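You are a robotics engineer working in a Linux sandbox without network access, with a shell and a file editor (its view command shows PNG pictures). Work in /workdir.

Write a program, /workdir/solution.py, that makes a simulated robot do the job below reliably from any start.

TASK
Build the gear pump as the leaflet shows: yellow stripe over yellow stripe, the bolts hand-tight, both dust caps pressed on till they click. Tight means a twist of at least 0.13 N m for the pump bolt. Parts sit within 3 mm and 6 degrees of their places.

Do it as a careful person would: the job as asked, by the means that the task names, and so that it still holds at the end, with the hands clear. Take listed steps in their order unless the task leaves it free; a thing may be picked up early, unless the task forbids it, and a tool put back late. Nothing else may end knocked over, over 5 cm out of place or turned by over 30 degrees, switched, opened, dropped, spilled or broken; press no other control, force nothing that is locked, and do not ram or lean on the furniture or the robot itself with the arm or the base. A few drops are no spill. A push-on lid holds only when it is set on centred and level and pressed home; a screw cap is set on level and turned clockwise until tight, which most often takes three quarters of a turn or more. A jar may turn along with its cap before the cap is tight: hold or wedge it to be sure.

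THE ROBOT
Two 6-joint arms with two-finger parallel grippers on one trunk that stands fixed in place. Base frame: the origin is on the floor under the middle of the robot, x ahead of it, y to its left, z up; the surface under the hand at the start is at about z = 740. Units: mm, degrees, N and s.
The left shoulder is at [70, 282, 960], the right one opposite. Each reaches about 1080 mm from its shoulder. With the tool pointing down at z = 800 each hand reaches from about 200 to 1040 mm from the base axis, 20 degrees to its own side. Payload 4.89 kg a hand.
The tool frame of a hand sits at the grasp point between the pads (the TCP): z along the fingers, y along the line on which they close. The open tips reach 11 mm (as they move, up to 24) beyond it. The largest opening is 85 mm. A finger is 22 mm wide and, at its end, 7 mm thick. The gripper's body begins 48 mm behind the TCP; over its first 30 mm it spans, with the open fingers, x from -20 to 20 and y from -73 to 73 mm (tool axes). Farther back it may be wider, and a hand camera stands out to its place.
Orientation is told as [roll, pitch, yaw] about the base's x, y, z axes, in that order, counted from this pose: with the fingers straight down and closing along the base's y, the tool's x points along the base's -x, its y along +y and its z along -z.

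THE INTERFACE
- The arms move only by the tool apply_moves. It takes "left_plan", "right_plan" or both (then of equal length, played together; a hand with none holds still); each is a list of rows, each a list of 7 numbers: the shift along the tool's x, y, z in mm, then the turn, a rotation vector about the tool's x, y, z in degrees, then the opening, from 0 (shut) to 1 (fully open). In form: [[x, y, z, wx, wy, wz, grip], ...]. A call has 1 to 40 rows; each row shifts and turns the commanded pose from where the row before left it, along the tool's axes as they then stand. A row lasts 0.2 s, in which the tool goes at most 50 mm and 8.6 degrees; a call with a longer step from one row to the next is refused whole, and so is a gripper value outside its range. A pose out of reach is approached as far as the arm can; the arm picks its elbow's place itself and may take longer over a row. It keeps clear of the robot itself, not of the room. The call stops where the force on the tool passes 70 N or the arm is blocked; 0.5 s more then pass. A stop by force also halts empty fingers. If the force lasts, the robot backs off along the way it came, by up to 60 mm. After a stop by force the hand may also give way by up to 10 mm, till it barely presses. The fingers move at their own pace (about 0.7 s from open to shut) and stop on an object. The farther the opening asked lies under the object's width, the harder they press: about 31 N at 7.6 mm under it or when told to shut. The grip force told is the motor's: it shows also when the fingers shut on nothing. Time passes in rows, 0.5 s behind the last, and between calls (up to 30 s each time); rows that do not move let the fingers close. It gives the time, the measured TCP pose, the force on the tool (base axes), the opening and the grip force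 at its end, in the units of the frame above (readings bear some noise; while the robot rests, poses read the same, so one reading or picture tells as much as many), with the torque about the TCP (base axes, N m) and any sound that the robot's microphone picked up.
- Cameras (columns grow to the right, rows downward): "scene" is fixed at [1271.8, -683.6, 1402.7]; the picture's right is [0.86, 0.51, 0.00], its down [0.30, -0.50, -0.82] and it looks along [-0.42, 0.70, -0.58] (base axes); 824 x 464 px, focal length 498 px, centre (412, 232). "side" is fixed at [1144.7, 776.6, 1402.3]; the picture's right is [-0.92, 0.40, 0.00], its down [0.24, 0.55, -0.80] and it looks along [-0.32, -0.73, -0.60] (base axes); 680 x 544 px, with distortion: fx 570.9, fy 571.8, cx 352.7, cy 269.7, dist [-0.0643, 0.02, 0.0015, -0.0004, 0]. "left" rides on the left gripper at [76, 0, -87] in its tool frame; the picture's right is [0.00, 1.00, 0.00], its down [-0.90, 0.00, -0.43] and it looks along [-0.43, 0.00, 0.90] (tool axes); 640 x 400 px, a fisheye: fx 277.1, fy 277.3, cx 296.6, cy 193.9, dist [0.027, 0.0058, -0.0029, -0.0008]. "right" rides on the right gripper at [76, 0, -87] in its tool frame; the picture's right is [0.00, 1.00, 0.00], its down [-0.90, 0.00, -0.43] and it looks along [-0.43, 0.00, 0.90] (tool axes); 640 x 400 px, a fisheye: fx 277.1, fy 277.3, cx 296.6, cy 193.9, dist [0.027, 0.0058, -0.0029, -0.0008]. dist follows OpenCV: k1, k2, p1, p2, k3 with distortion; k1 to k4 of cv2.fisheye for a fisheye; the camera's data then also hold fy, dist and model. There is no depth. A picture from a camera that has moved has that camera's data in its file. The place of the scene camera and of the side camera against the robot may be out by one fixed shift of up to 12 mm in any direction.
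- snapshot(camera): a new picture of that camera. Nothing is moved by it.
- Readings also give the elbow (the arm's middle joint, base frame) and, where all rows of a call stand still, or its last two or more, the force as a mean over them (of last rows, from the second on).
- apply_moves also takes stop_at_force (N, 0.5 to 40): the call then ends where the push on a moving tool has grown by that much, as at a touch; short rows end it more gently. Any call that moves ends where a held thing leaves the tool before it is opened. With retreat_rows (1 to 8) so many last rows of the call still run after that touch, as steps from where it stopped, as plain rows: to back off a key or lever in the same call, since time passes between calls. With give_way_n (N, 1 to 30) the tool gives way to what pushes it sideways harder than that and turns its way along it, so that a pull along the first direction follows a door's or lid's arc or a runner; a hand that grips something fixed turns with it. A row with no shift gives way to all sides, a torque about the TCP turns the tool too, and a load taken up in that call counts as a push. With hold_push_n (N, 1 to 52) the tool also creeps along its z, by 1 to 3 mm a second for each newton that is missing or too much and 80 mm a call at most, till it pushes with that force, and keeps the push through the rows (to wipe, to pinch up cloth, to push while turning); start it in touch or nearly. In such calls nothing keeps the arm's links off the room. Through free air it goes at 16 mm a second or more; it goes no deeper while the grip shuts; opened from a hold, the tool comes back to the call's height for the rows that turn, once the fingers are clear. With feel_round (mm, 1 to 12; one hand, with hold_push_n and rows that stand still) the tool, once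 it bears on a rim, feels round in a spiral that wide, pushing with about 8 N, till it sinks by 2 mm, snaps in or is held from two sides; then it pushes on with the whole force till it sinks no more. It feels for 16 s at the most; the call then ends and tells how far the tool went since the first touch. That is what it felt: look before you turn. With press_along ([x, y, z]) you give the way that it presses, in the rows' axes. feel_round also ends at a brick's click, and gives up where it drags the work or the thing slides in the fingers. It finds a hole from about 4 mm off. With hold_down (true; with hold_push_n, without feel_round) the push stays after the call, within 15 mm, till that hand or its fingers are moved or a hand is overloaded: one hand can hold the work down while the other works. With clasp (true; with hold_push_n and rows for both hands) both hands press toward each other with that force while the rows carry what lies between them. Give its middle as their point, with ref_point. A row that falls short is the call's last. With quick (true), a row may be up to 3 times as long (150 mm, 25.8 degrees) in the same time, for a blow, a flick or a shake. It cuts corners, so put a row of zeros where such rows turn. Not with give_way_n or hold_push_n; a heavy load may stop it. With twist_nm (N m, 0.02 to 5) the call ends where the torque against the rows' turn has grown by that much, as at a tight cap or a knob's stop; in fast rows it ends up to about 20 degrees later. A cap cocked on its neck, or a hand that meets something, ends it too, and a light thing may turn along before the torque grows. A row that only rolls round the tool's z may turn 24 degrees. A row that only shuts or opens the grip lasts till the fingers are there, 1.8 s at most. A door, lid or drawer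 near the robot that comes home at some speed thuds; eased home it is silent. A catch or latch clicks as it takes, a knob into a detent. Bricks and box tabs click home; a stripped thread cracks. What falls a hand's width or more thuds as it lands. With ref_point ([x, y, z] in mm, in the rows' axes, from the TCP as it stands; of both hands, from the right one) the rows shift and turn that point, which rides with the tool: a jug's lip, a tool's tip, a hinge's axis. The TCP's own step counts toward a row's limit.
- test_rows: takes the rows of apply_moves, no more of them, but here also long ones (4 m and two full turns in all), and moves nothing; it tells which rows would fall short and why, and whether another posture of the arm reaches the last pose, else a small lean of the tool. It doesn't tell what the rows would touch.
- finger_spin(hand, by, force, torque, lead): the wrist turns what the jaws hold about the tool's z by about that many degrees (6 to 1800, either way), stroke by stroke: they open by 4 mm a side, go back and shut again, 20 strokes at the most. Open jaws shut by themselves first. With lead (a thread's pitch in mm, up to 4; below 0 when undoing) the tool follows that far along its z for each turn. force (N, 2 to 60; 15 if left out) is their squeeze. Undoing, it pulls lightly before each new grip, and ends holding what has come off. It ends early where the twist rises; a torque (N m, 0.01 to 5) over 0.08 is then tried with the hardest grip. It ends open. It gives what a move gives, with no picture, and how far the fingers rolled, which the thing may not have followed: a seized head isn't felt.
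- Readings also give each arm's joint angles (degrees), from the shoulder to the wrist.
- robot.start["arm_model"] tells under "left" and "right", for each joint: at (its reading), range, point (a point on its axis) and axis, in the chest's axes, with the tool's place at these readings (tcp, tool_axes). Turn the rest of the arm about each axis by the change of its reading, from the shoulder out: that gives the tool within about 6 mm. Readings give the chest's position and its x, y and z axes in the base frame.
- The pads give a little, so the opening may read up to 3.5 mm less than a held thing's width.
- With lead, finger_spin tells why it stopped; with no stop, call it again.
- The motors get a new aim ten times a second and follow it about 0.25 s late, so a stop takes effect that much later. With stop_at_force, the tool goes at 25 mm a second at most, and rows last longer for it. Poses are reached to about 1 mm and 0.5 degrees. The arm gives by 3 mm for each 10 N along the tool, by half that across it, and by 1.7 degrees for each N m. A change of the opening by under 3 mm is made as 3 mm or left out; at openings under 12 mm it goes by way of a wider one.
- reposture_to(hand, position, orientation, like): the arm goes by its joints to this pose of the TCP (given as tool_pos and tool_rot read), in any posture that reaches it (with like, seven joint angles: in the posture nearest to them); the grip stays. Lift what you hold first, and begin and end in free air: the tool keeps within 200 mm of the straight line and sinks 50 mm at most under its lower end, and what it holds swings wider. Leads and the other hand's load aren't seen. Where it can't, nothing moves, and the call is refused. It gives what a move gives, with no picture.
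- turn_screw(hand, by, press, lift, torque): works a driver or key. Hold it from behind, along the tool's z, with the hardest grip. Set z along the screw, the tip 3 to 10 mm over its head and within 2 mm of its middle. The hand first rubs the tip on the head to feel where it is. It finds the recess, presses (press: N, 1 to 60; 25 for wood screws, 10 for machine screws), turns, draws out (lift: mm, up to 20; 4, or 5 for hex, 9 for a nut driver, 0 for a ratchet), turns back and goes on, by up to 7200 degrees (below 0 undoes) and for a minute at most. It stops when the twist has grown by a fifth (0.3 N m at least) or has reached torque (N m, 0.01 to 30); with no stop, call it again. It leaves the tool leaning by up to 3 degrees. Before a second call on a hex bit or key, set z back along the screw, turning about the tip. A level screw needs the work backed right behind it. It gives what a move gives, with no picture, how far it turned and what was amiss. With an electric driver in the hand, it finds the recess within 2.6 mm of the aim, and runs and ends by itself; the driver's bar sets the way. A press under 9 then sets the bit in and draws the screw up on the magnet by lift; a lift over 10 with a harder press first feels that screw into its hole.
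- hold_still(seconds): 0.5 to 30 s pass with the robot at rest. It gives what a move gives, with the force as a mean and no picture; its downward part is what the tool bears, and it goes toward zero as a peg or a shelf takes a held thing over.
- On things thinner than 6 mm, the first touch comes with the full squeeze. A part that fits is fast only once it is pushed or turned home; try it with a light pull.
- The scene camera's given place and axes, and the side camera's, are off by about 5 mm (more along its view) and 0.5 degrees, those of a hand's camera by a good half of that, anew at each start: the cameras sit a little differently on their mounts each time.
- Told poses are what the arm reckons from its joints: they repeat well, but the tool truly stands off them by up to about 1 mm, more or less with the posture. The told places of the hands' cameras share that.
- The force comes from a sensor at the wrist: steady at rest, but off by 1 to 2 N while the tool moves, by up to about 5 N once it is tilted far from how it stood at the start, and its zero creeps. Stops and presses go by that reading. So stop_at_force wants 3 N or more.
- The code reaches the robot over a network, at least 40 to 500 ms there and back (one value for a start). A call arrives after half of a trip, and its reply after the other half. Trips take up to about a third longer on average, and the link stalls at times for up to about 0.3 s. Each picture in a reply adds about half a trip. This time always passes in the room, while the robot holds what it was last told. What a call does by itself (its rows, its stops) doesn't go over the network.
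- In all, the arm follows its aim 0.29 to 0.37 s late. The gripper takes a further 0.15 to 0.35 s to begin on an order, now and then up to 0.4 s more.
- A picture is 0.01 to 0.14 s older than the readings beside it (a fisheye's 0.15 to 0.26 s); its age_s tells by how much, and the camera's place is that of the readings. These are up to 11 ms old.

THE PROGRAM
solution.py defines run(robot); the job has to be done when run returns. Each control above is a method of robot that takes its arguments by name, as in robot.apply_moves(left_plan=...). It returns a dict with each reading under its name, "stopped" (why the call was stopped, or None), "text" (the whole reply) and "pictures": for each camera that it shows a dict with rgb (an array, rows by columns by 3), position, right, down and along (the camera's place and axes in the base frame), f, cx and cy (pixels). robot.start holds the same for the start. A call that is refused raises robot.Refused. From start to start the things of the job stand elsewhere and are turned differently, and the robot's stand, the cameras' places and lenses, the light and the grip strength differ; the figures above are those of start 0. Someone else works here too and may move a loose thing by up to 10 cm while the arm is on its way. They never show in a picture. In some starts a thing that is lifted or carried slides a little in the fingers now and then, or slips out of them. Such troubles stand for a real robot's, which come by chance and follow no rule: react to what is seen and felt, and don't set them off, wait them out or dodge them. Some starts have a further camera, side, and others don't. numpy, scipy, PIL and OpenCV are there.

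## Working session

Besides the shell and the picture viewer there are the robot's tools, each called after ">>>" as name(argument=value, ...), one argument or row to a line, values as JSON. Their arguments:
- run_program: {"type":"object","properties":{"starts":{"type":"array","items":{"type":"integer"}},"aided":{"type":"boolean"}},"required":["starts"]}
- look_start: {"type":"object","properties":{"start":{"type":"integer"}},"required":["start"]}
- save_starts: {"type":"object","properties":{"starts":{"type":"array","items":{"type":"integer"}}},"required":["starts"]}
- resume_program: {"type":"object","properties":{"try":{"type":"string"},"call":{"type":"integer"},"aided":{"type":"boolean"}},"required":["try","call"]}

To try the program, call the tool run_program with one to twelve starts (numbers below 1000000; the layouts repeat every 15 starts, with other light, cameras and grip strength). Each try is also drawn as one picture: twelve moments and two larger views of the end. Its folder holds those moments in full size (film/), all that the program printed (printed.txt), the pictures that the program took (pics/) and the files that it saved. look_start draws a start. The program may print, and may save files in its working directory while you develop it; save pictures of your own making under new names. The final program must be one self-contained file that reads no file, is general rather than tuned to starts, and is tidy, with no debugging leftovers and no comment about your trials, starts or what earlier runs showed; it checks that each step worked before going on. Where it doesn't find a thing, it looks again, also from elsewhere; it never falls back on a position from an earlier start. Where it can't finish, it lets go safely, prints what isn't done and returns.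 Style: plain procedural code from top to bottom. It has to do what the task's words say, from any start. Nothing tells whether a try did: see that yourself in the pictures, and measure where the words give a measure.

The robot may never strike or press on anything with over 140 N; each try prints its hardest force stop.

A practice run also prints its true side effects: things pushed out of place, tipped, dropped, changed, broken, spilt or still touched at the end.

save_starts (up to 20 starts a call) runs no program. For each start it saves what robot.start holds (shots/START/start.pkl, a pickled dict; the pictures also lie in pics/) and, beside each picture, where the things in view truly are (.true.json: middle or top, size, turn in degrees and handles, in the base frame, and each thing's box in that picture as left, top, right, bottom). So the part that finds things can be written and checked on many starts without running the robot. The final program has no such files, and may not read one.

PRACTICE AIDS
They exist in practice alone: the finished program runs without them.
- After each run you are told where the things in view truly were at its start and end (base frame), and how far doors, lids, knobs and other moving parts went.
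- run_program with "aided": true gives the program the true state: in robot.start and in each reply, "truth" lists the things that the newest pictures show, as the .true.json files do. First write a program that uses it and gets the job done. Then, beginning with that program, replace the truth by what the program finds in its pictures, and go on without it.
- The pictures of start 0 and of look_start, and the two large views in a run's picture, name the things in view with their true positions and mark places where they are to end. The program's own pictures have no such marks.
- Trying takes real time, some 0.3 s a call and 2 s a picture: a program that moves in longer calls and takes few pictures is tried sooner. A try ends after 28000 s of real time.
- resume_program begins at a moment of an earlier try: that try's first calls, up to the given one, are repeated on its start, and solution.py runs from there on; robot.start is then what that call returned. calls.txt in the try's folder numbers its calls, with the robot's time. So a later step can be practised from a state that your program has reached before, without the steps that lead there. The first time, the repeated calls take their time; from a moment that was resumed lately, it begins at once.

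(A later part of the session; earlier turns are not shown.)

```bash
cd /workdir && cat src/40_survey.py
```

```text
# ---------------------------------------------------------------- mapping the bench

def named(*kinds):
    return [thing for thing in world["things"] if thing["kind"] in kinds]


def survey():
    """Views of the whole bench from high above it."""
    tour = [(560, 500, 1060, 0, 0), (420, 435, 1060, 0, 0), (660, 140, 1060, 0, 0), (800, 140, 1040, 0, 0), (830, 420, 1040, 0, 0),
            (850, 400, 1030, 12, 90), (900, 380, 1000, 25, 160), (870, 150, 1000, 25, 170)]
    views = []
    for (hand, side), (x, y, z, lean, yaw) in itertools.product(SIDE.items(), tour):
        travel(hand, frame((x, side * y, z), (0, -lean, 0)) @ pointing(-side * yaw, 0))
        views.append(look(hand))
    return views


def stands_over(thing, point, piece=0, margin=0.0):
    """Whether a point lies over one of a level thing's pieces."""
    local, piece = carry(inverse(thing["pose"]), point), thing["pieces"][piece]
    return (abs(local - piece["middle"])[:2] < piece["half"][:2] + margin).all()


def candidate(kind, way, floor, pose, score):
    """A thing as it was matched; what lies on the bench may rest on the base's foot plate."""
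    if floor == BENCH and kind in COUNTS:
        ends = carry(pose, [(0, 0, 3), (0, 0, 0.85 * height_of(kind))])
        low, high = (6.0 * any(stands_over(base, end, 1) for base in named("base")) for end in ends)
        pose = raised(turned(pose, np.degrees((high - low) / length(ends[1] - ends[0])) * np.cross(pose[:3, 2], UP), ends[0]), low)
    return dict(make_thing(kind, pose), way=way, floor=floor, score=score)


def can_be(thing, neighbours):
    """Whether a thing could rest so: well on the bench or in its holder, not inside another, and not where a grip found nothing."""
    axis = carry(thing["pose"], thing["middle"] + np.linspace(0.1, 0.45, 5)[:, None] * height_of(thing["kind"]) * UP)
    low, high = world["bench"]
    return (((axis[:, :2] > low + 30) & (axis[:, :2] < high - 30)).all() and distance_to(neighbours, axis).min() > 0
            and (thing["floor"] < BENCH + 20 or any(stands_over(rack, axis[0], 0, -16) for rack in named("tall rack")))
            and not any(stands_over(other, axis[0], 0, 30) for other in named("clutter"))
            and not any(stands_over(other, axis[0]) for other in named("leaflet foot"))
            and not any((other["kind"], other["way"]) == (thing["kind"], thing["way"])
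                        and length(middle_of(other) - middle_of(thing)) < 6 for other in world["ruled out"]))


def add_found(chart, kind, way="upright", floor=BENCH):
    """Adds the best matches to the map, till the kit's count is reached, and takes them out of the chart."""
    found = []
    for score, pose in matches(chart, kind, way, floor):
        thing = candidate(kind, way, floor, pose, score)
        if len(named(kind)) < COUNTS.get(kind, 1) and can_be(thing, world["things"]):
            world["things"].append(thing)
            found.append(thing)
    blank_out(chart, found)
    return found


def carve(views, places):
    """Steps of boxes, the lowest first, that enclose what stands on these places: it ends where a view shows the mat behind."""
    chart, pieces = make_chart(views, places.min(0) - 10, places.max(0) + 10, 2), []
    layers = [ndimage.binary_opening(layer(chart, "no mat", BENCH + z) > 0.6, iterations=2) for z in range(6, 250, 6)]
    tops = 6 * np.cumprod(layers, 0).sum(0)
    low, high = np.full(2, np.inf), np.full(2, -np.inf)
    for z in range(tops.max(), 0, -6):
        solid = chart["places"][tops >= z]
        if ((solid < low) | (solid > high)).any():
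            low, high = np.minimum(low, solid.min(0)), np.maximum(high, solid.max(0))
            pieces.insert(0, slab(None, *(high - low), 0, z + 3, 1, (low + high) / 2))
    return pieces


def add_clutter(chart, views):
    """Whatever else covers a good patch of the mat is an obstacle."""
    seen = sum(weight for _, weight in laid_views(chart, BENCH + 2)) > 0.05
    places = np.dstack([chart["places"], np.full(seen.shape, BENCH + 2)])
    low, high = world["bench"]
    unknown = seen & (layer(chart, "mat", BENCH + 2) < 0.35) & (distance_to(world["things"], places) > 20)
    unknown &= ((chart["places"] > low + 10) & (chart["places"] < high - 10)).all(-1)
    patches, count = ndimage.label(ndimage.binary_opening(unknown, np.ones((7, 7))))
    for index in range(1, count + 1):
        pieces = carve(views, chart["places"][patches == index])
        world["things"] += [make_thing("clutter", flat(0, 0, BENCH), pieces)] if pieces else []


def map_large_things(views):
    """Begins the map anew with the bench, the leaflet, the base, the racks, the plates and the clutter."""
    coarse = make_chart(views, (380, -820), (1320, 820), 6)
    patches = ndimage.label(ndimage.binary_opening(layer(coarse, "mat", BENCH + 2) > 0.4, iterations=2))[0]
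    mat = coarse["places"][patches == 1 + np.argmax(np.bincount(patches.ravel(), minlength=2)[1:])]
    if len(mat) < 1000:
        raise Trouble("the bench is not to be seen")
    world.update(things=[], bench=np.percentile(mat, (0.5, 99.5), axis=0))
    for foot in add_found(coarse, "leaflet foot"):
        if (world["bench"].mean(0) - foot["pose"][:2, 3]) @ foot["pose"][:2, 1] > 0:
            foot["pose"] = foot["pose"] @ flat(0, 0, 0, 180)
        leaflet = make_thing("leaflet", foot["pose"] @ frame(*LEAFLET_ON_FOOT))
        world["things"].append(leaflet)
        leaflet["pose"] = fit_resting(leaflet, views, [], 4, spans=(6, 4, 3, 2))[0]
        leaflet["home"] = leaflet["pose"][:3, 3]
    chart = make_chart(views, *world["bench"], 2.5)
    blank_out(chart, world["things"])
    for kind in ("base", "low rack", "tall rack", *PLATES):
        for thing in add_found(chart, kind, floor=BENCH + SHELVES.get(kind, 0)):
            thing["pose"] = fit_resting(thing, views, others(thing), 5)[0]
    for plate in named("wear plate"):
        world["things"].append(make_thing("plate stand", raised(plate["pose"], -SHELVES["wear plate"])))
    if not named("base"):
        raise Trouble("the pump's base is not to be seen")
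    blank_out(coarse, world["things"])
    add_clutter(coarse, views)


def map_small_things(views):
    """Adds the small parts, as they stand in the rack or on the bench."""
    for rack in named("tall rack"):
        chart = make_chart(views, middle_of(rack)[:2] - 115, middle_of(rack)[:2] + 115, 1.5)
        for kind in ("idler gear", "dowel"):
            add_found(chart, kind, floor=BENCH + SHELVES[kind])
    chart = make_chart(views, *world["bench"], 2.5)
    blank_out(chart, world["things"])
    for kind in ("red cap", "blue cap", "bushing", "bolt", "drive gear"):
        for thing in add_found(chart, kind, "lying" if kind == "bolt" else "upright"):
            thing["pose"] = fit_resting(thing, views, others(thing), 2, spans=(3, 2, 1.5))[0]


# ---------------------------------------------------------------- calibration

def varied_poses(hand, point, count):
    """Tool poses that show a point from sides, heights and parts of the picture as unlike as can be."""
    settings = np.array(list(itertools.product(range(0, 360, 30), (-30, -12, 0, 25), (-45, 0, 45), (62, 90, 135))), float)
    poses = np.array([shifted(pointing(yaw, tilt), point) @ frame((-10, aside, -far)) for yaw, tilt, aside, far in settings])
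    able = strain(hand, poses, 85, obstacles(hand)) < 1.5
    if able.sum() < count:
        raise Trouble("the pump's base is out of reach")
    settings, poses = settings[able], poses[able]
    traits = np.c_[poses[:, :3, 0], 2 * poses[:, :2, 2], settings[:, 2] / 90, settings[:, 3] / 70]
    chosen = [0]
    while len(chosen) < count:
        chosen.append(np.argmax(length(traits[:, None] - traits[chosen]).min(1)))
    return sorted(poses[chosen], key=lambda pose: joints_for(hand, pose)[5])


def fit_mount(base, views):
    """Fits the camera's seat on the hand and the base's pose together. Gives how well they suit, and both."""
    mount, pose = np.eye(4), base["pose"]

    def scene(numbers):
        seat = mount @ frame(numbers[:3], numbers[3:6])
        return [(dict(view, mount=seat), pose @ flat(*numbers[6:])) for view in views]

    for spread, spans in ((6, (14, 10, 7, 5)), (4, (5, 4, 3, 2, 1.5, 1.5))):
        numbers, share = fit_edges(base, scene, [spread] * 3 + [0.4] * 3 + [spread, spread, 1, 2], spans)
        view, pose = scene(numbers)[0]
        mount = view["mount"]
    return share, mount, pose


def stripe_evidence(pose, views):
    """Above 0 where the views show the yellow stripe on the front of a base with this pose."""
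    points = carry(pose, [(STRIPE_X + x, -29, z) for x in (-2, 0, 2) for z in (48, 52, 56)])
    total = 0.0
    for view in views:
        pixels, facing = project(view, points), unit(eye_of(view) - points[4]) @ -pose[:3, 1]
        total += max(facing - 0.12, 0) * (sample(view["free"], pixels) * (likeness(sample(view["rgb"], pixels), "yellow") - 0.1)).mean()
    return total


def calibrate():
    """Each hand looks at the base from many sides, to learn where its camera sits and where the pump stands."""
    base, views = named("base")[0], []
    for hand in ("right", "left"):
        own = []
        for pose in varied_poses(hand, carry(base["pose"], (0, 0, 62)), 8):
            travel(hand, pose)
            own.append(look(hand))
        fits = [fit_mount(dict(base, pose=shifted(base["pose"], shift)), own) for shift in [0 * UP, *ring(8, 5)]]
        share, world["mount"][hand], world["pump"][hand] = max(fits, key=lambda one: one[0])
        log("calibrated", hand, world["mount"][hand][:3, 3], turn_of(world["mount"][hand]), world["pump"][hand][:3, 3], yaw_of(world["pump"][hand]), share)  # DEV
        if share < 0.7:
            raise Trouble("the cameras could not be calibrated")
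        base["pose"], views = world["pump"][hand], views + own
    half_turn = flat(0, 0, 0, 180)
    log("stripe", stripe_evidence(base["pose"], views), stripe_evidence(base["pose"] @ half_turn, views))  # DEV
    if stripe_evidence(base["pose"] @ half_turn, views) > stripe_evidence(base["pose"], views):
        world["pump"] = {hand: pose @ half_turn for hand, pose in world["pump"].items()}


def learn_the_bench():
    world["things"] = [make_thing("unknown", flat(850, 0, BENCH), [slab(None, 800, 1600, 0, 215)])]
    views = survey()
    map_large_things(views)
    world["things"].append(make_thing("unknown", flat(850, 0, BENCH), [slab(None, 800, 1600, 0, 100)]))
    calibrate()
    for rack in named("tall rack"):
        views += [view for x in (-45, 45) for view in looks_at(carry(rack["pose"], (x, 0, 70)), 110, 1)]
    map_large_things(views)
    named("base")[0]["pose"] = world["pump"]["left"]
    map_small_things(views)


# ---------------------------------------------------------------- looking closely

def rests_of(kind):
    """The ways in which a loose part may rest, each with the height of what it rests on."""
    ways = ["upright"] + ["lying"] * (kind not in PLATES) + ["upside down"] * (kind in CAPS)
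    return [(way, BENCH) for way in ways] + ([("upright", BENCH + SHELVES[kind])] if kind in SHELVES else [])


def judge(guess, views, neighbours):
    """Fits a resting part to the views, and notes how well its colours and its outline then suit them."""
    guess["pose"], share = fit_resting(guess, views, neighbours)
    colours = evidence(guess, views, neighbours)
    guess["share"], guess["merit"] = share, share * (max(colours, 0.25) if guess["floor"] > BENCH + 20 else colours)
    if guess["merit"] > 0.1: log("      guess", guess["kind"], guess["way"], guess["floor"], np.round(middle_of(guess), 1), "%.0f" % yaw_of(guess["pose"] @ inverse(resting(guess["kind"], guess["way"]))), "ev %.2f share %.2f" % (colours, share))  # DEV
    return guess


def guesses_for(kind, rests, views, middle, reach, neighbours):
    """Where within reach of a place the views may show a part of this kind, the likeliest first."""
    chart, guesses = make_chart(views, middle[:2] - reach, middle[:2] + reach, 1.5 if np.max(reach) < 150 else 2.5), []
    for way, floor in sorted(rests, key=lambda rest: -rest[1]):
        blank_out(chart, [other for other in neighbours if floor == BENCH or other["kind"] not in ("tall rack", "plate stand")])
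        found = [candidate(kind, way, floor, pose, score) for score, pose in matches(chart, kind, way, floor)]
        found = [guess for guess in found if can_be(guess, neighbours)][:5]
        if way == "lying" or kind == "cover":
            found += [dict(guess, pose=turned(guess["pose"], 180 * UP, middle_of(guess))) for guess in found]
        guesses += [judge(guess, views, neighbours) for guess in found]
    return sorted(guesses, key=lambda guess: -guess["merit"])


def spot(thing, view):
    """Follows a part in a close view, also where it has been pushed aside. Gives whether it shows."""
    neighbours, middle = others(thing), middle_of(thing)
    best = judge(dict(thing), [view], neighbours)
    if thing["floor"] < BENCH + 20:
        for guess in guesses_for(thing["kind"], [(thing["way"], thing["floor"])], [view], middle, 130, neighbours)[:1]:
            rival = guess["share"] > best["share"] or length(middle_of(guess) - middle) > 25
            best = guess if rival and guess["merit"] > max(1.2 * best["merit"], 0.17) else best
    shows = best["merit"] > 0.12 or best["share"] > 0.8
    keep_view(view, best, best["pose"], "spot" if shows else "lost")  # DEV
    if shows:
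        thing["pose"] = best["pose"]
    return shows


def confirm(kind, guesses):
    """Looks at the likeliest places from three sides each, and adds the first part that is there to the map."""
    places = []
    for guess in sorted(guesses, key=lambda guess: -guess["merit"] - 0.3 * guess["score"]):
        place = middle_of(guess)
        if len(places) < 3 and all(length(place - other) > 30 for other in places):
            places.append(place)
            views = looks_at(place, 90, 3)
            for best in guesses_for(kind, rests_of(kind), views, place, 70, world["things"])[:1]:
                for i, view in enumerate(views): keep_view(view, best, best["pose"], "found%d" % i)  # DEV
                if best["merit"] > 0.16:
                    world["things"].append(dict(best, confirmed=True))
                    return True
    return False


def search_near(thing):
    """Takes a part off the map, and looks for it round its last place."""
    kind, middle = thing["kind"], middle_of(thing)
    world["things"] = others(thing)
    confirm(kind, guesses_for(kind, rests_of(kind), looks_at(middle, 200, 3), middle, 260, world["things"]))


def search_everywhere(kind):
    """Looks for a part all over the bench, from other places each time."""
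    world.update({"ruled out": [], "searches": world["searches"] + 1})
    places = [(x, y, BENCH) for y in (-300, 0, 300) for x in (720, 960)] + ring(60, 5)[world["searches"] % 5]
    views = survey() + [view for place in places for view in looks_at(place, 200, 1)]
    middle = world["bench"].mean(0)
    confirm(kind, guesses_for(kind, rests_of(kind), views, middle, world["bench"][1] - middle, world["things"]))
```

```bash
cd /workdir && cat src/50_grips.py
```

```text
# ---------------------------------------------------------------- grips

STAND_OFF = 55.0
LEAFLET_LEEWAY = 32.0


def tips_at(place, tilt, low, width, lead=None):
    """The tool pose whose tilted fingertips reach down to low over a place, their middle lead ahead of it."""
    lead = np.clip(tilt / 5, -11, 11) if lead is None else lead
    middle = (lead * np.cos(np.radians(tilt)), 0, low + 11 * abs(np.sin(np.radians(tilt))))
    return place @ shifted(pointing(0, tilt), middle) @ frame((0, 0, -tip_reach(width)))


def make_grip(place, tilt, low, width, spare, cost=0.0, final=True, lead=None):
    """A grip in the part's frame; final says that it is fit for putting the part into the pump."""
    return {"tool": tips_at(place, tilt, low, width, lead), "width": width, "open": width + spare, "release": width + spare,
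            "final": final, "cost": cost + 0.5 * (tilt / 45) ** 2 + 1.5 * (spare < 8)}


def both_ways(*tilts):
    return sorted({sign * tilt for tilt in tilts for sign in (1, -1)})


def clear_of(kind, grips):
    """The grips whose open fingers keep clear of the part itself."""
    part = [make_thing(kind, np.eye(4))]
    return [grip for grip in grips if distance_to(part, carry(grip["tool"], hand_balls(grip["open"])[:, :3])).min() > 1.2]


def plate_grips(kind):
    """Across the plate; and, only to fetch it from afar, by the housing's end wall or by a port of the cover."""
    width, low = HOLDS[kind]
    grips = [make_grip(flat(x, 0, 0, yaw), tilt, low, width, spare, (x / 20) ** 2, abs(x) < 20) for spare in (9, 5)
             for yaw in (0, 180) for x in (0, -13, 13, -30, 30) for tilt in both_ways(0, 10, 20, 28, 36, 45, 55)]
    if kind == "housing":
        grips += [make_grip(flat(x, 0, 0, yaw), tilt, 13, 22.3, 9, 3.0, False)
                  for x in (-42.8, 42.8) for yaw in (90, 270) for tilt in both_ways(30, 36, 42, 47, 52)]
    return grips + clear_of(kind, [make_grip(flat(*port["middle"][:2], 0, yaw), tilt, 29.5, 2 * port["corner"], 9, 2.0, False)
                                   for port in PIECES[kind][2:] for yaw in range(0, 360, 15) for tilt in both_ways(20, 33, 44, 54)])


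@functools.cache
def skew_grips(kind):
    """Askew on a long lying part, which the shutting fingers swing round."""
    bench, grips = inverse(resting(kind, "lying")), []
    for station, skew, yaw, tilt in itertools.product((8, -12), both_ways(20, 38, 56), (0, 180), both_ways(20, 33, 43, 52)):
        grip = make_grip(bench @ flat(station, 0, 0, yaw + skew), tilt, 1.5, PIECES[kind][0]["corner"] * 2, 6 + 0.6 * abs(skew), 4.0, False)
        grips.append(dict(grip, swing=bench @ turned(resting(kind, "lying"), skew * UP, (station, 0, 0))))
    return clear_of(kind, grips)


def fetching_grips(kind):
    """Only to fetch a lying part from an awkward place: by its two ends or, high or low and rolled round it, by its thickest piece."""
    bench, height = inverse(resting(kind, "lying")), height_of(kind)
    thick = max(PIECES[kind], key=lambda piece: piece["half"][0])
    radius, tilts, grips = thick["half"][0], both_ways(0, 12, 22, 30, 38, 46, 55), []
    lows = sorted({max(radius - 7, 1.5), min(radius - 2, 7.5)})
    for tilt, low, spare, yaw in itertools.product(tilts, lows, (9, 6), (0, 180)):
        if height < 78:
            grips.append(make_grip(bench @ flat(0, 0, 0, yaw + 90), tilt, low, height, spare, 3.0, False))
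        if kind not in ("bolt", "dowel"):
            place = bench @ flat(thick["middle"][2] - height / 2, 0, 0, yaw)
            grips += [make_grip(frame(turn=(0, 0, roll)) @ place, tilt, low, 2 * radius, spare, 2.0 + abs(roll) / 10, False) for roll in (0, -15, 15)]
    return grips


def lying_grips(kind):
    """Leaning along a lying part, near its top. A bolt may also be taken lower on its shank, or rolled round it."""
    bench, height, grips = inverse(resting(kind, "lying")), height_of(kind), []
    radius = max(piece["half"][0] for piece in PIECES[kind])
    for lean, (yaw, sign) in itertools.product((-55, -45, -30, -15, 0, 15, 30, 38, 45, 52, 60), ((0, -1), (180, 1))):
        cost = ((lean - 50) / 40) ** 2 if lean > 0 else 1.0
        if kind != "bolt":
            station = height / 2 - {"dowel": 13, "idler gear": 7, "drive gear": 7}.get(kind, 4)
            grips.append(make_grip(bench @ flat(station, 0, 0, yaw), sign * lean, max(radius - 7, 1.5), HOLDS[kind][0], 14, cost))
            continue
        station = np.interp(lean, (30, 45, 60), (10, 5.5, -5.5))
        for back, roll, spare in itertools.product((0, 10, 22), (0, -13, 13), (12, 7)):
            low = 1.5 + (12 + spare / 2) * abs(np.sin(np.radians(roll)))
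            if back < 15 or not roll:
                place = frame(turn=(0, 0, roll)) @ bench @ flat(station - back, 0, 0, yaw)
                grip = make_grip(place, sign * lean, low, 10, spare, cost + back / 10 + abs(roll) / 10, lean >= 0 and not roll and back < 15)
                grips.append(dict(grip, release=28))
    return grips + fetching_grips(kind)


@functools.cache
def grips_for(kind, way):
    if kind in PLATES or way == "lying":
        return plate_grips(kind) if kind in PLATES else lying_grips(kind)
    width, low = HOLDS[kind]
    bench = inverse(resting(kind, way))
    return ([make_grip(bench, tilt, low, width, spare, 0.0, way == "upright")
             for spare in (12, 7) for tilt in both_ways(0, 10, 20, 28, 36, 44, 52, 60)]
            + [make_grip(bench, tilt, low + 1, width, 12, 3.0, False, 3) for tilt in (38, 43, 47, 51, 55)])


def same_poses(kind, way, pose):
    """All poses that put the part in the same place."""
    if way != "lying" and kind not in PLATES:
        return np.array([pose @ flat(0, 0, 0, yaw) for yaw in np.arange(0, 360, 7.5)])
    if kind in ("wear plate", "housing", "bushing", "dowel"):
        return np.array([pose, turned(pose, 180 * UP, carry(pose, height_of(kind) / 2 * UP))])
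    return pose[None]


def tool_costs(hand, tools, widths, things, clearings):
    """The strain of an array of tool poses, with one width for each column, and of the poses by which they are left."""
    costs = np.full(tools.shape[:2], np.inf)
    for width in set(widths):
        which = np.equal(widths, width)
        poses = tools[:, which].reshape(-1, 4, 4)
        cost = strain(hand, poses, width, things)
        for clearing in clearings:
            able = np.isfinite(cost)
            cost[able] += 0.3 * strain(hand, clearing(poses[able]), width, things)
        costs[:, which] = cost.reshape(len(tools), -1)
    return costs


def bench_costs(hand, poses, grips, things):
    """For each pose of a loose part and each grip, the cost of picking it up or setting it down so."""
    tools = poses[:, None] @ np.array([grip["tool"] for grip in grips])
    clearings = [lambda tool: tool @ frame((0, 0, -STAND_OFF)), lambda tool: tool @ frame((0, 0, -20)), lambda tool: raised(tool, 8)]
    return (tool_costs(hand, tools, [grip["open"] for grip in grips], things, clearings)
            + np.minimum(0.2 * slant_of(tools, (0, 0, 20)) ** 2, 2) + [grip["cost"] for grip in grips])


def release_lift(step, grip):
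    """How far over its seat a part is let go, so that the fingertips stay clear of what is built."""
    deck = max((thing["pose"] @ frame(thing["pieces"][0]["middle"]))[2, 3] + thing["pieces"][0]["half"][2]
               for thing in named("base", *PLATES) if thing["fitted"] or thing["kind"] == "base")
    lift = deck + 2 - carry(grip["tool"], finger_balls(grip["width"])[0][:, :3])[:, 2].min() - BENCH - step[1][2]
    return lift if lift > 3 else 0.0


def seat_pose(hand, step):
    """Where a part belongs, as this hand reckons. What goes on the cover follows the cover's play."""
    return world["pump"][hand] @ (world["cover shift"] if step[2] > 120 else np.eye(4)) @ frame(step[1])


def pump_costs(hand, step, grips, things):
    """For each grip the best pose of the part in the pump, and the cost of putting it there."""
    seats, rise = same_poses(step[0], "upright", seat_pose(hand, step)), step[2] - step[1][2]
    lifts = np.array([release_lift(step, grip) for grip in grips])
    apt = (lifts < rise - 5) & [grip["final"] for grip in grips]
    costs = np.full((len(seats), len(grips)), np.inf)
    if apt.any():
        tools = seats[:, None] @ np.array([grip["tool"] for grip in grips])[apt]
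        widths = np.array([grip["release"] for grip in grips])[apt]
        costs[:, apt] = tool_costs(hand, shifted(tools, lifts[apt, None] * UP), widths, things, [lambda tool: raised(tool, 15)])
        costs[:, apt] += 0.3 * tool_costs(hand, raised(tools, rise + 12), widths, things, [])
    return seats[costs.argmin(0)], costs.min(0)


# ---------------------------------------------------------------- planning a move

def failures_like(tools):
    """A cost for each tool pose that is like one which has failed."""
    return sum(1.5 * (sum(gap(tools.reshape(-1, 4, 4), tool)) < 25).reshape(tools.shape[:-2]) for tool in world["failed"])


def pick_options(thing, spared=(), added=(), grips=None):
    """The ways to pick a part up, the best first."""
    grips = grips or grips_for(thing["kind"], thing["way"])
    poses, options = same_poses(thing["kind"], thing["way"], thing["pose"]), []
    tools = poses[:, None] @ np.array([grip["tool"] for grip in grips])
    for hand in SIDE:
        costs = bench_costs(hand, poses, grips, obstacles(hand, thing, *spared) + list(added))
        costs += failures_like(tools) + 0.2 * (hand != world["busy"])
        options += [{"hand": hand, "grip": grip, "from": poses[best], "tool": poses[best] @ grip["tool"], "cost": cost}
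                    for grip, best, cost in zip(grips, costs.argmin(0), costs.min(0)) if np.isfinite(cost)]
    return sorted(options, key=lambda option: option["cost"])


def least_cost(options):
    return min([np.inf] + [option["cost"] for option in options])


def finished_pump():
    return make_thing("pump", world["pump"]["left"], [slab(None, 108, 58, 42, 139)])


def free_spots(thing, count):
    """Places on the mat with room for this part, spread over the reach of both hands."""
    places = np.array([(x, y, BENCH + 8) for x in range(620, 921, 25) for y in range(-450, 451, 25)], float)
    room = distance_to(others(thing), places, 150.0) - length(thing["corners"] - thing["middle"]).max()
    places, room = places[room > min(15, room.max() - 10)], room[room > min(15, room.max() - 10)]
    chosen = [np.argmax(room)]
    while len(chosen) < min(count, len(places)):
        chosen.append(np.argmax(length(places[:, None] - places[chosen]).min(1) + 1.5 * np.minimum(room, 50)))
    return places[chosen, :2]


def direct_plans(thing, step, options):
    """The options that lead straight into the pump."""
    plans = []
    for hand in SIDE:
        own = [option for option in options if option["hand"] == hand]
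        if own:
            seats, costs = pump_costs(hand, step, [option["grip"] for option in own], obstacles(hand, thing))
            plans += [dict(option, move=fit, step=step, to=seat, cost=option["cost"] + cost) for option, seat, cost in zip(own, seats, costs)]
    return [plan for plan in plans if np.isfinite(plan["cost"])]


def resting_plans(thing, options, way):
    """The options that lead to a rest of this way on the bench, from which a good grip leads on into the pump."""
    kind, step = thing["kind"], next(step for step in world["steps"] if step[0] == thing["kind"])
    yaws = range(0, 360, 30) if kind in PLATES or way == "lying" else [0]
    rests = [flat(x, y, BENCH, yaw) @ resting(kind, way) for x, y in free_spots(thing, 12) for yaw in yaws]
    poses = np.concatenate([same_poses(kind, way, rest)[::2 if len(yaws) == 1 else 1] for rest in rests])
    if way == "lying" != thing["way"]:
        poses = np.array([pose @ flat(0, 0, 0, roll) for pose in poses for roll in (0, 180)])
    grips, onward, plans = grips_for(kind, way), np.full(len(rests), 30.0), []
    for hand in SIDE:
        lasts = pump_costs(hand, step, grips, obstacles(hand, thing))[1]
        best = np.argsort(lasts + [grip["cost"] for grip in grips])[:8]
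        costs = bench_costs(hand, poses, [grips[index] for index in best], obstacles(hand, thing) + [finished_pump()])
        onward = np.minimum(onward, (costs + lasts[best]).reshape(len(rests), -1).min(1))
    for hand in SIDE:
        own = [option for option in options if option["hand"] == hand and (poses[:2] @ option["grip"]["tool"])[:, 2, 2].min() < -0.5][:8]
        if own:
            costs = bench_costs(hand, poses, [dict(option["grip"], cost=0) for option in own], obstacles(hand, thing))
            costs += np.repeat(onward, len(poses) // len(rests))[:, None] + 5 * (kind in CAPS and way == "lying")
            plans += [dict(option, move=fetch, to=poses[best], rest=rests[best * len(rests) // len(poses)], way=way, cost=option["cost"] + cost + 1.5)
                      for option, best, cost in zip(own, costs.argmin(0), costs.min(0))]
    return [plan for plan in plans if np.isfinite(plan["cost"])]


def bench_plans(thing, options):
    """Ways to set a part down in a handier place, resting as it does or turned a quarter toward upright."""
    ways = {thing["way"], "lying" if thing["kind"] in ("bolt", "dowel") or thing["way"] == "upside down" else "upright"}
    if thing["kind"] in ("bolt", "dowel") or "gear" in thing["kind"]:
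        ways = {thing["way"] if "gear" in thing["kind"] else "lying"}
    return [plan for way in sorted(ways) for plan in resting_plans(thing, options, way)]


def swing_plans(thing):
    """Ways to swing a long lying part round by a pinch askew."""
    if thing["way"] != "lying" or thing["kind"] not in ("bolt", "dowel"):
        return []
    plans = {}
    for option in pick_options(thing, grips=skew_grips(thing["kind"])):
        pose = option["from"] @ option["grip"]["swing"]
        if pose.round().tobytes() not in plans:
            onward = least_cost(pick_options(dict(thing, pose=pose), [thing]))
            plans[pose.round().tobytes()] = dict(option, move=swing, to=pose, cost=option["cost"] + onward)
    return list(plans.values())


def handy_starts(tools, spared):
    """For each hand the handiest of these poses of its shut fingers, with their costs."""
    starts = []
    for hand in SIDE if len(tools) else []:
        costs = bench_costs(hand, tools, [{"tool": np.eye(4), "open": 0, "cost": 0}], obstacles(hand, *spared))[:, 0] + 3 * failures_like(tools)
        best = np.argsort(costs)[:min(60, np.isfinite(costs).sum())]
        starts += [(hand, tools[best], costs[best])] if len(best) else []
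    return starts


def shove_plans(thing, move, starts, way, run_up, extra):
    """Ways to shove a part over the bench in one direction, from these starts, to where a grip comes easier."""
    skin, shares, plans = carry(thing["pose"], skin_of(thing["kind"])) + 3 * UP, np.linspace(0.1, 1, 8)[:, None], []
    for reach in (30, 60, 110) if starts else []:
        room = distance_to(others(thing), skin + shares[:, None] * reach * way).min(1)
        choices = []
        for hand, tools, costs in starts:
            along = [strain(hand, shifted(tools, shift), 0, obstacles(hand, thing)) for shift in shares * (run_up + reach) * way]
            costs = costs + np.max(along, 0)
            choices.append({"move": move, "hand": hand, "tool": tools[costs.argmin()], "shift": (run_up + reach) * way,
                            "to": shifted(thing["pose"], reach * way), "cost": extra + 0.3 * costs.min()})
        plan = min(choices, key=lambda choice: choice["cost"])
        if np.isinf(plan["cost"]) or room.min() < min(8, distance_to(others(thing), skin).min() - 1):
            break
        moved = dict(thing, pose=plan["to"])
        onward = min(least_cost(pick_options(moved, [thing])), length(middle_of(moved) - shoulder_of(plan["hand"])) / 20 + 200 / (room[-1] + 10))
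        plans.append(dict(plan, cost=plan["cost"] + onward))
    return plans


def drag_plans(thing):
    """Ways to draw a plate by its rim, or a lying part lengthwise, under the shut fingertips."""
    if thing["kind"] in PLATES:
        rim, outward = rim_of(thing["pieces"][0], 20)
        points, ways, extra = carry(thing["pose"], rim - 10 * outward + thing["pieces"][0]["half"][2] * UP), ring(1, 12), 3
    elif thing["way"] == "lying":
        axis = carry(thing["pose"], np.linspace(6, height_of(thing["kind"]) - 5, 6)[:, None] * UP)
        points, ways, extra = axis - distance_to([thing], axis)[:, None] * UP, unit(thing["pose"][:3, 2] * [[1, 1, 0], [-1, -1, 0]]), 10
    else:
        return []
    tools = np.array([tips_at(flat(x, y, 0, yaw), tilt, z, 0, 11) for x, y, z in points
                      for yaw in range(-180, 180, 10) for tilt in (15, 25, 33, 39, 44, 49, 54)])
    balls = hand_balls(0)[:, :3] @ tools[:, :3, :3].swapaxes(1, 2) + tools[:, None, :3, 3]
    starts = handy_starts(tools[distance_to([thing], balls).min(1) > -1.5], [thing])
    return [plan for way in ways for plan in shove_plans(thing, drag, starts, way, 0, extra)]


def sweep_plans(thing):
    """Ways to push a part ahead of the shut fingertips, which start behind it and keep low."""
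    skin, tips, plans = carry(thing["pose"], skin_of(thing["kind"])), [], []
    for yaw, tilt, spin in itertools.product(range(0, 360, 15), (8, 25, 40, 52), range(0, 360, 90)):
        tool = pointing(yaw, tilt) @ flat(0, 0, 0, spin)
        points = carry(tool, hand_balls(0)[:, :3])
        lowest = np.r_[points[points[:, 2] < points[:, 2].min() + 3, :2].mean(0), points[:, 2].min()]
        tips += [shifted(tool, low * UP - lowest) for low in (BENCH + 2, BENCH + 7.5) if low < skin[:, 2].max() - 4]
    for way in carry(world["pump"]["left"], ring(1, 12)) - world["pump"]["left"][:3, 3]:
        across, middle = np.cross(UP, way), skin.mean(0) * (1, 1, 0)
        run_up = 17 - ((skin - middle) @ way).min()
        tools = np.concatenate([shifted(np.array(tips), middle - run_up * way + share * np.ptp(skin @ across) * across) for share in (-0.25, 0, 0.25)])
        onward = [strain(hand, shifted(tools, 40 * way), 0, obstacles(hand, thing)) for hand in SIDE]
        plans += shove_plans(thing, sweep, handy_starts(tools[np.isfinite(onward).any(0)], []), way, 10, 8)
    return plans


def slide_plans(thing):
    """Ways to slide the leaflet's stand a little along its length, so that an elbow gets past it to a part."""
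    stand, plans = named("leaflet", "leaflet foot"), []
    for leaflet, side in itertools.product(stand[1:], (1, -1)):
        way, edge = side * leaflet["pose"][:3, 0], carry(leaflet["pose"], (-side * 210, 0, 0))
        shift = way * (LEAFLET_LEEWAY - (leaflet["pose"][:3, 3] - leaflet["home"]) @ way)
        moved = [dict(part, pose=shifted(part["pose"], shift)) for part in stand]
        if length(shift) < 10 or distance_to(others(*stand), carry(moved[0]["pose"], skin_of("leaflet foot"))).min() < 3:
            continue
        onward = least_cost(pick_options(thing, stand, moved))
        tools = np.array([shifted(pointing(yaw_of(leaflet["pose"]) + yaw, side * sign * tilt), edge) @ frame((11 * side * sign, 0, -tip_reach(0)))
                          for yaw, sign in ((0, 1), (180, -1)) for tilt in (25, 35, 45, 55)])
        for hand in SIDE:
            costs = (strain(hand, shifted(tools, -15 * way), 0, obstacles(hand))
                     + strain(hand, shifted(tools, shift - 15 * way), 0, obstacles(hand, *stand) + moved))
            plans.append({"move": slide_leaflet, "hand": hand, "tool": tools[costs.argmin()], "shift": shift, "cost": 4 + 0.3 * costs.min() + onward})
    return plans


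def loose(*kinds):
    return [thing for thing in named(*kinds) if not thing["fitted"]]


def plan_move(thing, step):
    """The part to move next and how, so that this one gets into the pump or, with no step, to a handier place."""
    options = pick_options(thing)
    if least_cost(options) > 9:
        for other in sorted(loose(*COUNTS), key=lambda other: length(middle_of(other) - middle_of(thing)))[1:5]:
            if least_cost(pick_options(thing, [other])) < min(least_cost(options) - 3, 20):
                plans = bench_plans(other, pick_options(other))
                if plans:
                    return other, min(plans, key=lambda plan: plan["cost"])
        plans = []
        for more_plans in (swing_plans, drag_plans, slide_plans, sweep_plans) if thing["floor"] == BENCH else []:
            plans += more_plans(thing) if least_cost(plans + options) > 11 or more_plans != sweep_plans else []
        if least_cost(plans) < least_cost(options):
            return thing, min(plans, key=lambda plan: plan["cost"])
    plans = direct_plans(thing, step, options) if step and (thing["kind"] not in CAPS or thing["way"] == "upright") else []
    if least_cost(plans) > least_cost(options) + 4 and thing["floor"] < BENCH + 45:
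        plans += bench_plans(thing, options)
    return thing, min(plans, key=lambda plan: plan["cost"], default=None)


def gets_out_of_reach(thing):
    """Whether a part will be hard to get at once the pump stands, and had better be fetched now."""
    spared = loose(*COUNTS)
    later = least_cost(pick_options(thing, spared, [finished_pump()]))
    return later > 9 or later > max(5, least_cost(pick_options(thing, spared)) + 2)
```

```bash
cd /workdir && cat src/60_handling.py
```

```text
# ---------------------------------------------------------------- taking and leaving

def pose_like(thing, wanted):
    """Of the poses that put a part where it is, the one most like the wanted one."""
    if thing["way"] != "lying" and thing["kind"] not in PLATES:
        return shifted(wanted, (thing["pose"] - wanted)[:3, 3])
    poses = same_poses(thing["kind"], thing["way"], thing["pose"])
    return poses[np.argmin(gap(poses, wanted)[1])]


def draw_back(hand, rise=0.0):
    """Lifts the hand straight by rise, and takes it on to where it has room."""
    start, balls, things = raised(world["aim"][hand], rise), carried_balls(hand), obstacles(hand)
    ways = unit(np.vstack([UP, UP - start[:3, 2], -start[:3, 2], UP + ring(1, 8), 0.12 * UP + ring(1, 12)]))
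    reaches = np.arange(0, 61, 4.0)
    poses = np.array([shifted(start, reach * way) for way in ways for reach in reaches])
    joints = joints_for(hand, poses)
    able, joints = within_ranges(joints).reshape(len(ways), -1), np.nan_to_num(joints)
    room = room_at(hand, joints, balls, things).reshape(-1, *able.shape)
    able &= (room >= np.minimum(room[..., :1] - 0.4, 3)).all(0)
    able[:, 0] = True
    shut_room = room_at(hand, joints, balls if world["held"] else hand_balls(0), things).min(0).reshape(able.shape)
    merit = np.minimum(np.minimum(room.min(0), shut_room), 18) - 0.03 * reaches + 2 * ways[:, 2:]
    goal = poses[np.argmax(np.where(np.cumprod(able, 1), merit, -np.inf))]
    if not play(hand, between(world["aim"][hand], start, 4) + between(start, goal, 5), stop_at_force=16):
        raise Trouble("the hand is caught")
    take_up_drift(hand)


def holds(hand, width):
    return -3.5 < opening(hand) - width < 2.5 and opening(hand) > world["grip"][hand] + 1.5


def close_in(thing, plan):
    """Brings the open fingers round a part, looking twice. Gives False where it has moved too far for the plan."""
    hand, grip = plan["hand"], plan["grip"]
    world["grip"][hand] = grip["open"]
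    travel(hand, plan["from"] @ grip["tool"] @ frame((0, 0, -STAND_OFF)))
    for back, nearer in ((STAND_OFF, 22), (22, 0)):
        if not spot(thing, look(hand)) and back == STAND_OFF and not thing.get("confirmed"):
            log("   not seen", middle_of(thing), true_near(thing))  # DEV
            search_near(thing)
            return False
        pose = pose_like(thing, plan["from"])
        tool, (distance, angle) = pose @ grip["tool"], gap(pose, plan["from"])
        log("   close in", back, thing["way"], middle_of(thing), "moved %.1f %.1f" % (distance, angle), true_near(thing))  # DEV
        blocked = np.isinf(strain(hand, tool[None], grip["open"], obstacles(hand, thing)))
        if distance > 6 or angle > 12 or blocked:
            if back < STAND_OFF:
                draw_back(hand)
            return False
        lined_up = tool @ frame((0, 0, 4 - back))
        if not play(hand, between(world["aim"][hand], lined_up, 4, 2) + between(lined_up, tool @ frame((0, 0, -nearer)), 4), stop_at_force=6):
            log("   stopped at", (inverse(tool) @ tool_pose(hand))[:3, 3])  # DEV
            if gap(tool_pose(hand), tool)[0] > 3:
                raise Trouble("something is in the fingers' way")
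            play(hand, [raised(world["aim"][hand], 1)])
    return True


def pick(thing, plan):
    """Takes a part up and notes how it sits in the fingers. Gives False where the plan has to be made anew."""
    hand, grip = plan["hand"], plan["grip"]
    if not close_in(thing, plan):
        return False
    set_grip(hand, grip["width"] - 4 if thing["kind"] in CAPS else 0)
    log("   gripped", opening(hand), force_on(hand))  # DEV
    if not holds(hand, grip["width"]):
        if thing.get("confirmed") and opening(hand) < world["grip"][hand] + 2:
            world["ruled out"].append(dict(thing))
        set_grip(hand, grip["open"])
        draw_back(hand)
        search_near(thing)
        raise Trouble("the fingers missed the " + thing["kind"])
    pose, share = fit_resting(thing, [look(hand)], others(thing), 0.7, spans=(3, 2, 1.5))
    log("   fit gripped", (inverse(tool_pose(hand)) @ (pose - thing["pose"]))[:3, 3], "share %.2f" % share)  # DEV
    if share > 0.5:
        thing["pose"] = pose
    place = pose_like(thing, plan["from"])
    slip = inverse(tool_pose(hand)) @ place @ grip["tool"]
    log("   slip", slip[:3, 3], turn_of(slip))  # DEV
    seat = frame(slip[:3, 3] * (1, 0, 1), turn_of(slip) * (0, 1, 0)) @ inverse(grip["tool"])
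    rise = 65 + BENCH - thing["floor"] if thing["floor"] > BENCH + 20 else 3
    world["held"] = {"thing": thing, "pose": seat, "grip": grip, "from": place, "mouth": place[2, 3] + rise}
    draw_back(hand, rise)
    return True


def check_hold(hand):
    """Makes sure that the part is still held, and follows it where it has slid in the fingers."""
    held, view = world["held"], look(hand)
    if not holds(hand, held["grip"]["width"]):
        raise Trouble("the " + held["thing"]["kind"] + " has left the fingers")
    tool, pinch = tool_pose(hand), (0, 0, tip_reach(held["grip"]["width"]) - 8)
    down = -tool[2, :3] * (1, 0, 1)

    def seat_for(numbers):
        return shifted(turned(held["pose"], (0, numbers[3], 0), pinch), numbers[0] * down + (numbers[1], numbers[4], numbers[2]))

    def fit_for(spread, spans):
        return fit_edges(held["thing"], lambda numbers: [(view, tool @ seat_for(numbers))], spread, spans)

    numbers, share = fit_for((0.5, 0.15, 0.15, 0.4, 0.3), (2.5, 2, 1.5))
    wide, wide_share = fit_for((4, 2, 2, 4, 0.3), (10, 7, 5, 3, 2, 1.5))
    log("   in hand", numbers, "%.2f" % share, "wide", wide, "%.2f" % wide_share, "width", opening(hand))  # DEV
    keep_view(view, held["thing"], tool @ seat_for(numbers), "held")  # DEV
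    log_true(held["thing"], tool, held["pose"])  # DEV
    if wide_share > max(share + 0.2, 0.55):
        numbers, share = wide, wide_share
    if share > 0.5:
        held["pose"] = seat_for(numbers * (1, 1, 1, 1, 0))


def swing(thing, plan):
    """Pinches a lying part askew, so that it swings round, and lets go of it again."""
    if close_in(thing, plan):
        set_grip(plan["hand"], 0)
        thing["pose"] = pose_like(thing, plan["from"]) @ plan["grip"]["swing"]
        set_grip(plan["hand"], plan["grip"]["open"])
        draw_back(plan["hand"])
        search_near(thing)


def shove_from(thing, plan):
    """Takes the shut fingers near their start. Gives that pose, or None where the part has moved since the plan was made."""
    hand, before = plan["hand"], thing["pose"]
    world["grip"][hand] = 0
    travel(hand, plan["tool"] @ frame((0, 0, -STAND_OFF)))
    if not spot(thing, look(hand)) and not thing.get("confirmed"):
        return search_near(thing)
    distance, angle = gap(pose_like(thing, before), before)
    log("   shove: moved %.1f %.1f" % (distance, angle), true_near(thing))  # DEV
    return plan["tool"] if distance < 3.5 and angle < 10 else None


def drag(thing, plan):
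    """Draws a part over the bench under the shut fingertips."""
    hand, tool = plan["hand"], shove_from(thing, plan)
    if tool is not None:
        feel(hand, raised(tool, 6) @ frame((0, 0, -4)), 6)
        if abs(feel(hand, raised(world["aim"][hand], -16), 4, 1.5) - 7) > 5:
            raise Trouble("the fingertips missed the " + thing["kind"])
        start = world["aim"][hand]
        press(hand, [start] * 8 + between(start, shifted(start, plan["shift"]), 4), 9)
        thing["pose"] = shifted(thing["pose"], (tool_pose(hand) - start)[:3, 3] * (1, 1, 0))
        draw_back(hand, 10)
        search_near(thing)


def sweep(thing, plan):
    """Pushes a part over the bench ahead of the shut fingertips."""
    hand, tool = plan["hand"], shove_from(thing, plan)
    if tool is not None:
        if feel(hand, tool, 5) > 3:
            raise Trouble("something is in the fingers' way")
        start = raised(world["aim"][hand], 0.5)
        left = feel(hand, shifted(start, plan["shift"]), 9)
        thing["pose"] = shifted(plan["to"], -left * unit(plan["shift"]))
        feel(hand, shifted(world["aim"][hand], -6 * unit(plan["shift"])), 9)
        draw_back(hand)
        search_near(thing)


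def slide_leaflet(_, plan):
    """Pushes the leaflet's stand along with the shut fingertips, and looks where it has come to."""
    hand, back, (foot, leaflet) = plan["hand"], -15 * unit(plan["shift"]), named("leaflet", "leaflet foot")
    world["grip"][hand] = 0
    travel(hand, shifted(plan["tool"], back))
    feel(hand, shifted(plan["tool"], plan["shift"]), 20)
    glide(hand, shifted(plan["tool"], back), 6)
    views = looks_at(carry(plan["tool"], (0, 0, tip_reach(0))), 170, 2)
    fits = [fit_resting(dict(leaflet, pose=shifted(leaflet["pose"], share * plan["shift"])), views, others(leaflet), 4, spans=(8, 6, 4, 3, 2))
            for share in (1, 0.5, 0)]
    log("   slid", [((one[0] - leaflet["pose"])[:3, 3], "%.2f" % one[1]) for one in fits])  # DEV
    leaflet["pose"] = max(fits, key=lambda one: one[1])[0]
    foot["pose"] = leaflet["pose"] @ inverse(frame(*LEAFLET_ON_FOOT))


def let_go(hand, pose, width):
    thing, world["held"] = world["held"]["thing"], None
    thing["pose"] = pose
    set_grip(hand, width)
    draw_back(hand)


def set_down(hand, pose, rise=0.0):
    """Sets the held part down in this pose; rise is the depth of the hole that it goes into."""
    held = world["held"]
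    travel(hand, raised(pose, rise + 12) @ inverse(held["pose"]))
    if not work_in(hand, pose, 8 if rise < 10 else 4, 4):
        raise Trouble("the " + held["thing"]["kind"] + " could not be set down")
    let_go(hand, pose, held["grip"]["open"])


def fetch(thing, plan):
    """Takes a part to another rest on the bench. One that is turned over on the way is looked at anew."""
    if pick(thing, plan):
        set_down(plan["hand"], plan["to"])
        turned_over = plan["way"] != thing["way"]
        thing.update(pose=plan["rest"], way=plan["way"], floor=BENCH, confirmed=False)
        if turned_over:
            search_near(thing)


# ---------------------------------------------------------------- fitting

def force_on(hand):
    return np.array(world["reply"][hand + "_wrist_force"])


def circle(hand, radius, about):
    """One round under a light push, with a slight twist about a point."""
    centre = raised(world["aim"][hand], -2.2)
    rounds = zip(ring(radius, 10), ring(0.4 * radius, 5).tolist() * 2)
    poses = [shifted(turned(centre, twist[1] * UP, about), shift) for shift, twist in rounds]
    play(hand, [centre, *poses, poses[0], centre, raised(centre, 2.2)])


def work_in(hand, goal, slack, beyond):
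    """Lowers the held part to a pose under a light push, and feels for the way wherever it catches."""
    held, tries, level, hanging = world["held"], 0, np.inf, force_on(hand)
    kind, tool = held["thing"]["kind"], raised(goal, -beyond) @ inverse(held["pose"])
    while tries < 5:
        glide(hand, shifted(tool, (world["aim"][hand] - tool)[2, 3] * UP), 1.5)
        left = feel(hand, tool, 5, 1.0 if kind in PLATES else 1.6) - beyond
        log("   felt left %.1f" % left, "force", force_on(hand) - hanging, "moment", np.array(world["reply"][hand + "_moment"]), "off", (tool_pose(hand) - tool)[:2, 3], world["reply"]["stopped"])  # DEV
        if not holds(hand, held["grip"]["width"]):
            raise Trouble("the " + kind + " has left the fingers")
        if left < slack:
            return True
        tries, level = 0 if left < level - 2 else tries + 1, min(level, left)
        about = carry(tool @ held["pose"], (0, 0, 0))
        if kind == "drive gear" and abs(left - 22) < 5:
            glide(hand, raised(world["aim"][hand], 3))
            tool = turned(tool, (9, -18, 27, -36, 13, 9)[tries] * UP, about)
        elif kind not in PLATES and tries in (0, 2):
            press(hand, [world["aim"][hand]] * 2, 9, feel_round=3 + tries)
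            log("   feel_round", (tool_pose(hand) - tool)[:3, 3], {k: v for k, v in world["reply"].items() if not k.startswith(("left", "right", "chest", "text", "pictures", "truth"))})  # DEV
            if (tool_pose(hand) - tool)[2, 3] - beyond < left - 2:
                tool = shifted(tool, (tool_pose(hand) - tool)[:3, 3] * (1, 1, 0))
                if (tool_pose(hand) - tool)[2, 3] - beyond < slack:
                    return True
            else:
                glide(hand, raised(world["aim"][hand], 4))
        else:
            circle(hand, 0.8 + 0.45 * tries, about)
            side = (force_on(hand) - hanging) * (1, 1, 0)
            log("   circle", (tool_pose(hand) - tool)[:3, 3], force_on(hand) - hanging)  # DEV
            tool = shifted(tool, np.clip(side / 6, -0.6, 0.6))
    return False


def fit(thing, plan):
    """Takes a part to its place in the pump, works it in and lets go."""
    if not pick(thing, plan):
        return
    hand, held, step, seat = plan["hand"], world["held"], plan["step"], plan["to"]
    rise, lift = step[2] - step[1][2], release_lift(step, plan["grip"])
    travel(hand, raised(seat, rise + 13) @ inverse(held["pose"]))
    held["mouth"] = seat[2, 3] + rise + 8
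    for _ in range(3):
        check_hold(hand)
        glide(hand, raised(seat, rise + 5) @ inverse(held["pose"]), 4)
        if work_in(hand, raised(seat, lift), 2.5 if lift else 3.5, 0 if lift else 3):
            thing.update(fitted=True, way="upright")
            return let_go(hand, seat, plan["grip"]["release"])
        feel(hand, raised(seat, rise + 13) @ inverse(held["pose"]), 16)
    raise Trouble("the " + step[0] + " does not go in")


def over_part(step, width, low, tilts, yaws, leads=0.0):
    """Takes the handier hand, with this opening, over a fitted part. Gives it, and its pose with the tips at low."""
    choices = []
    for hand in SIDE:
        places = [(seat_pose(hand, step) @ flat(0, 0, 0, yaw), tilt) for yaw in yaws for tilt in both_ways(*tilts)]
        poses = np.array([tips_at(place, tilt, low + 12, width, leads * np.sign(tilt)) for place, tilt in places])
        extra = np.array([abs(tilt) / 10 for _, tilt in places])
        if step[0] == "bolt":
            extra = 5 * extra + np.nan_to_num(joints_for(hand, poses)[:, 5] / 60) ** 2
        pose, cost = easiest(hand, poses, width, extra)
        choices.append((cost + 1.2 * (hand != world["busy"]), hand, pose))
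    cost, hand, pose = min(choices)
    if np.isinf(cost):
        raise Trouble("the " + step[0] + " is out of reach")
    world["grip"][hand] = width
    travel(hand, pose)
    return hand, raised(pose, -12)


def touch_top(step):
    """Feels how far over its due height a fitted part's top stands, and rubs it down where it is caught."""
    kind = step[0]
    top = PIECES[kind][0]["half"][2] * 2 if kind in PLATES else height_of(kind)
    width, yaws = (48, (0, 180)) if kind in PLATES else (15 * (kind == "bushing"), range(0, 360, 15))
    hand, tool = over_part(step, width, top, (0, 3, 6, 9, 14), yaws, 8.0)
    for radius in (1.0, 1.8, 2.5, 0):
        over = feel(hand, raised(tool, -10), 5, 1.6) - 10
        log("   touch", hand, "over %.1f" % over)  # DEV
        if over < 2.2 or not radius:
            return hand, tool, over
        circle(hand, radius, tool[:3, 3])


def follow_cover(thing):
    """Measures how the cover sits within its play. Gives whether its stripe lies over the base's."""
    hand, seat = world["busy"], seat_pose(world["busy"], STEPS[10])
    views = looks_at(carry(seat, (0, 0, 28)), 75, 1, [hand])
    pose, share = fit_resting(dict(thing, pose=seat), views, others(thing), 1.0, 0.3, (4, 3, 2, 1.5))
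    keep_view(views[0], thing, pose, "cover")  # DEV
    shift = inverse(seat) @ pose
    log("   cover", shift[:3, 3], turn_of(shift), "share %.2f" % share)  # DEV
    if share > 0.5:
        world["cover shift"] = flat(*shift[:2, 3], 0, yaw_of(shift))


def tighten(step):
    """Turns a bolt that stands in its hole till the twist rises. The fingertips stay level with its head's last place."""
    hand, tool = over_part(step, 29, height_of("bolt") - BOLT_TRAVEL - 6, (0, 2, 4), range(0, 360, 15))
    log("   spin tilt %.1f" % np.degrees(np.arccos(-tool[2, 2])), joints_for(hand, tool))  # DEV
    stopped = None
    for _ in range(6):
        if "twist" not in str(stopped):
            set_grip(hand, 29)
            glide(hand, raised(tool, max((tool_pose(hand) - tool)[2, 3], 2)), 4)
            if feel(hand, tool, 6, 2) > 2:
                raise Trouble("the fingers do not get round the bolt")
            reply = note(world["robot"].finger_spin(hand=hand, by=600, torque=0.3, lead=0.1))
            world["aim"][hand], world["grip"][hand], stopped = tool_pose(hand), opening(hand), reply["stopped"]
            log("   spin", (tool_pose(hand) - tool)[:3, 3], opening(hand), reply[hand + "_moment"], {k: v for k, v in reply.items() if not k.startswith(("left", "right", "chest", "text", "pictures", "truth"))})  # DEV
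    set_grip(hand, 29)
    draw_back(hand, 10)
    return "twist" in str(stopped)


def press_home(hand, tool):
    """Presses on a cap, harder and harder, till it snaps."""
    for push in (25, 38, 52):
        if "snap" not in world["sounds"]:
            if push < 40:
                feel(hand, raised(tool, -25), push, 1.5)
            else:
                press(hand, [world["aim"][hand]] * 10, push)
            log("   pressed", push, (tool_pose(hand) - tool)[2, 3], force_on(hand), world["sounds"])  # DEV
    return "snap" in world["sounds"]
```

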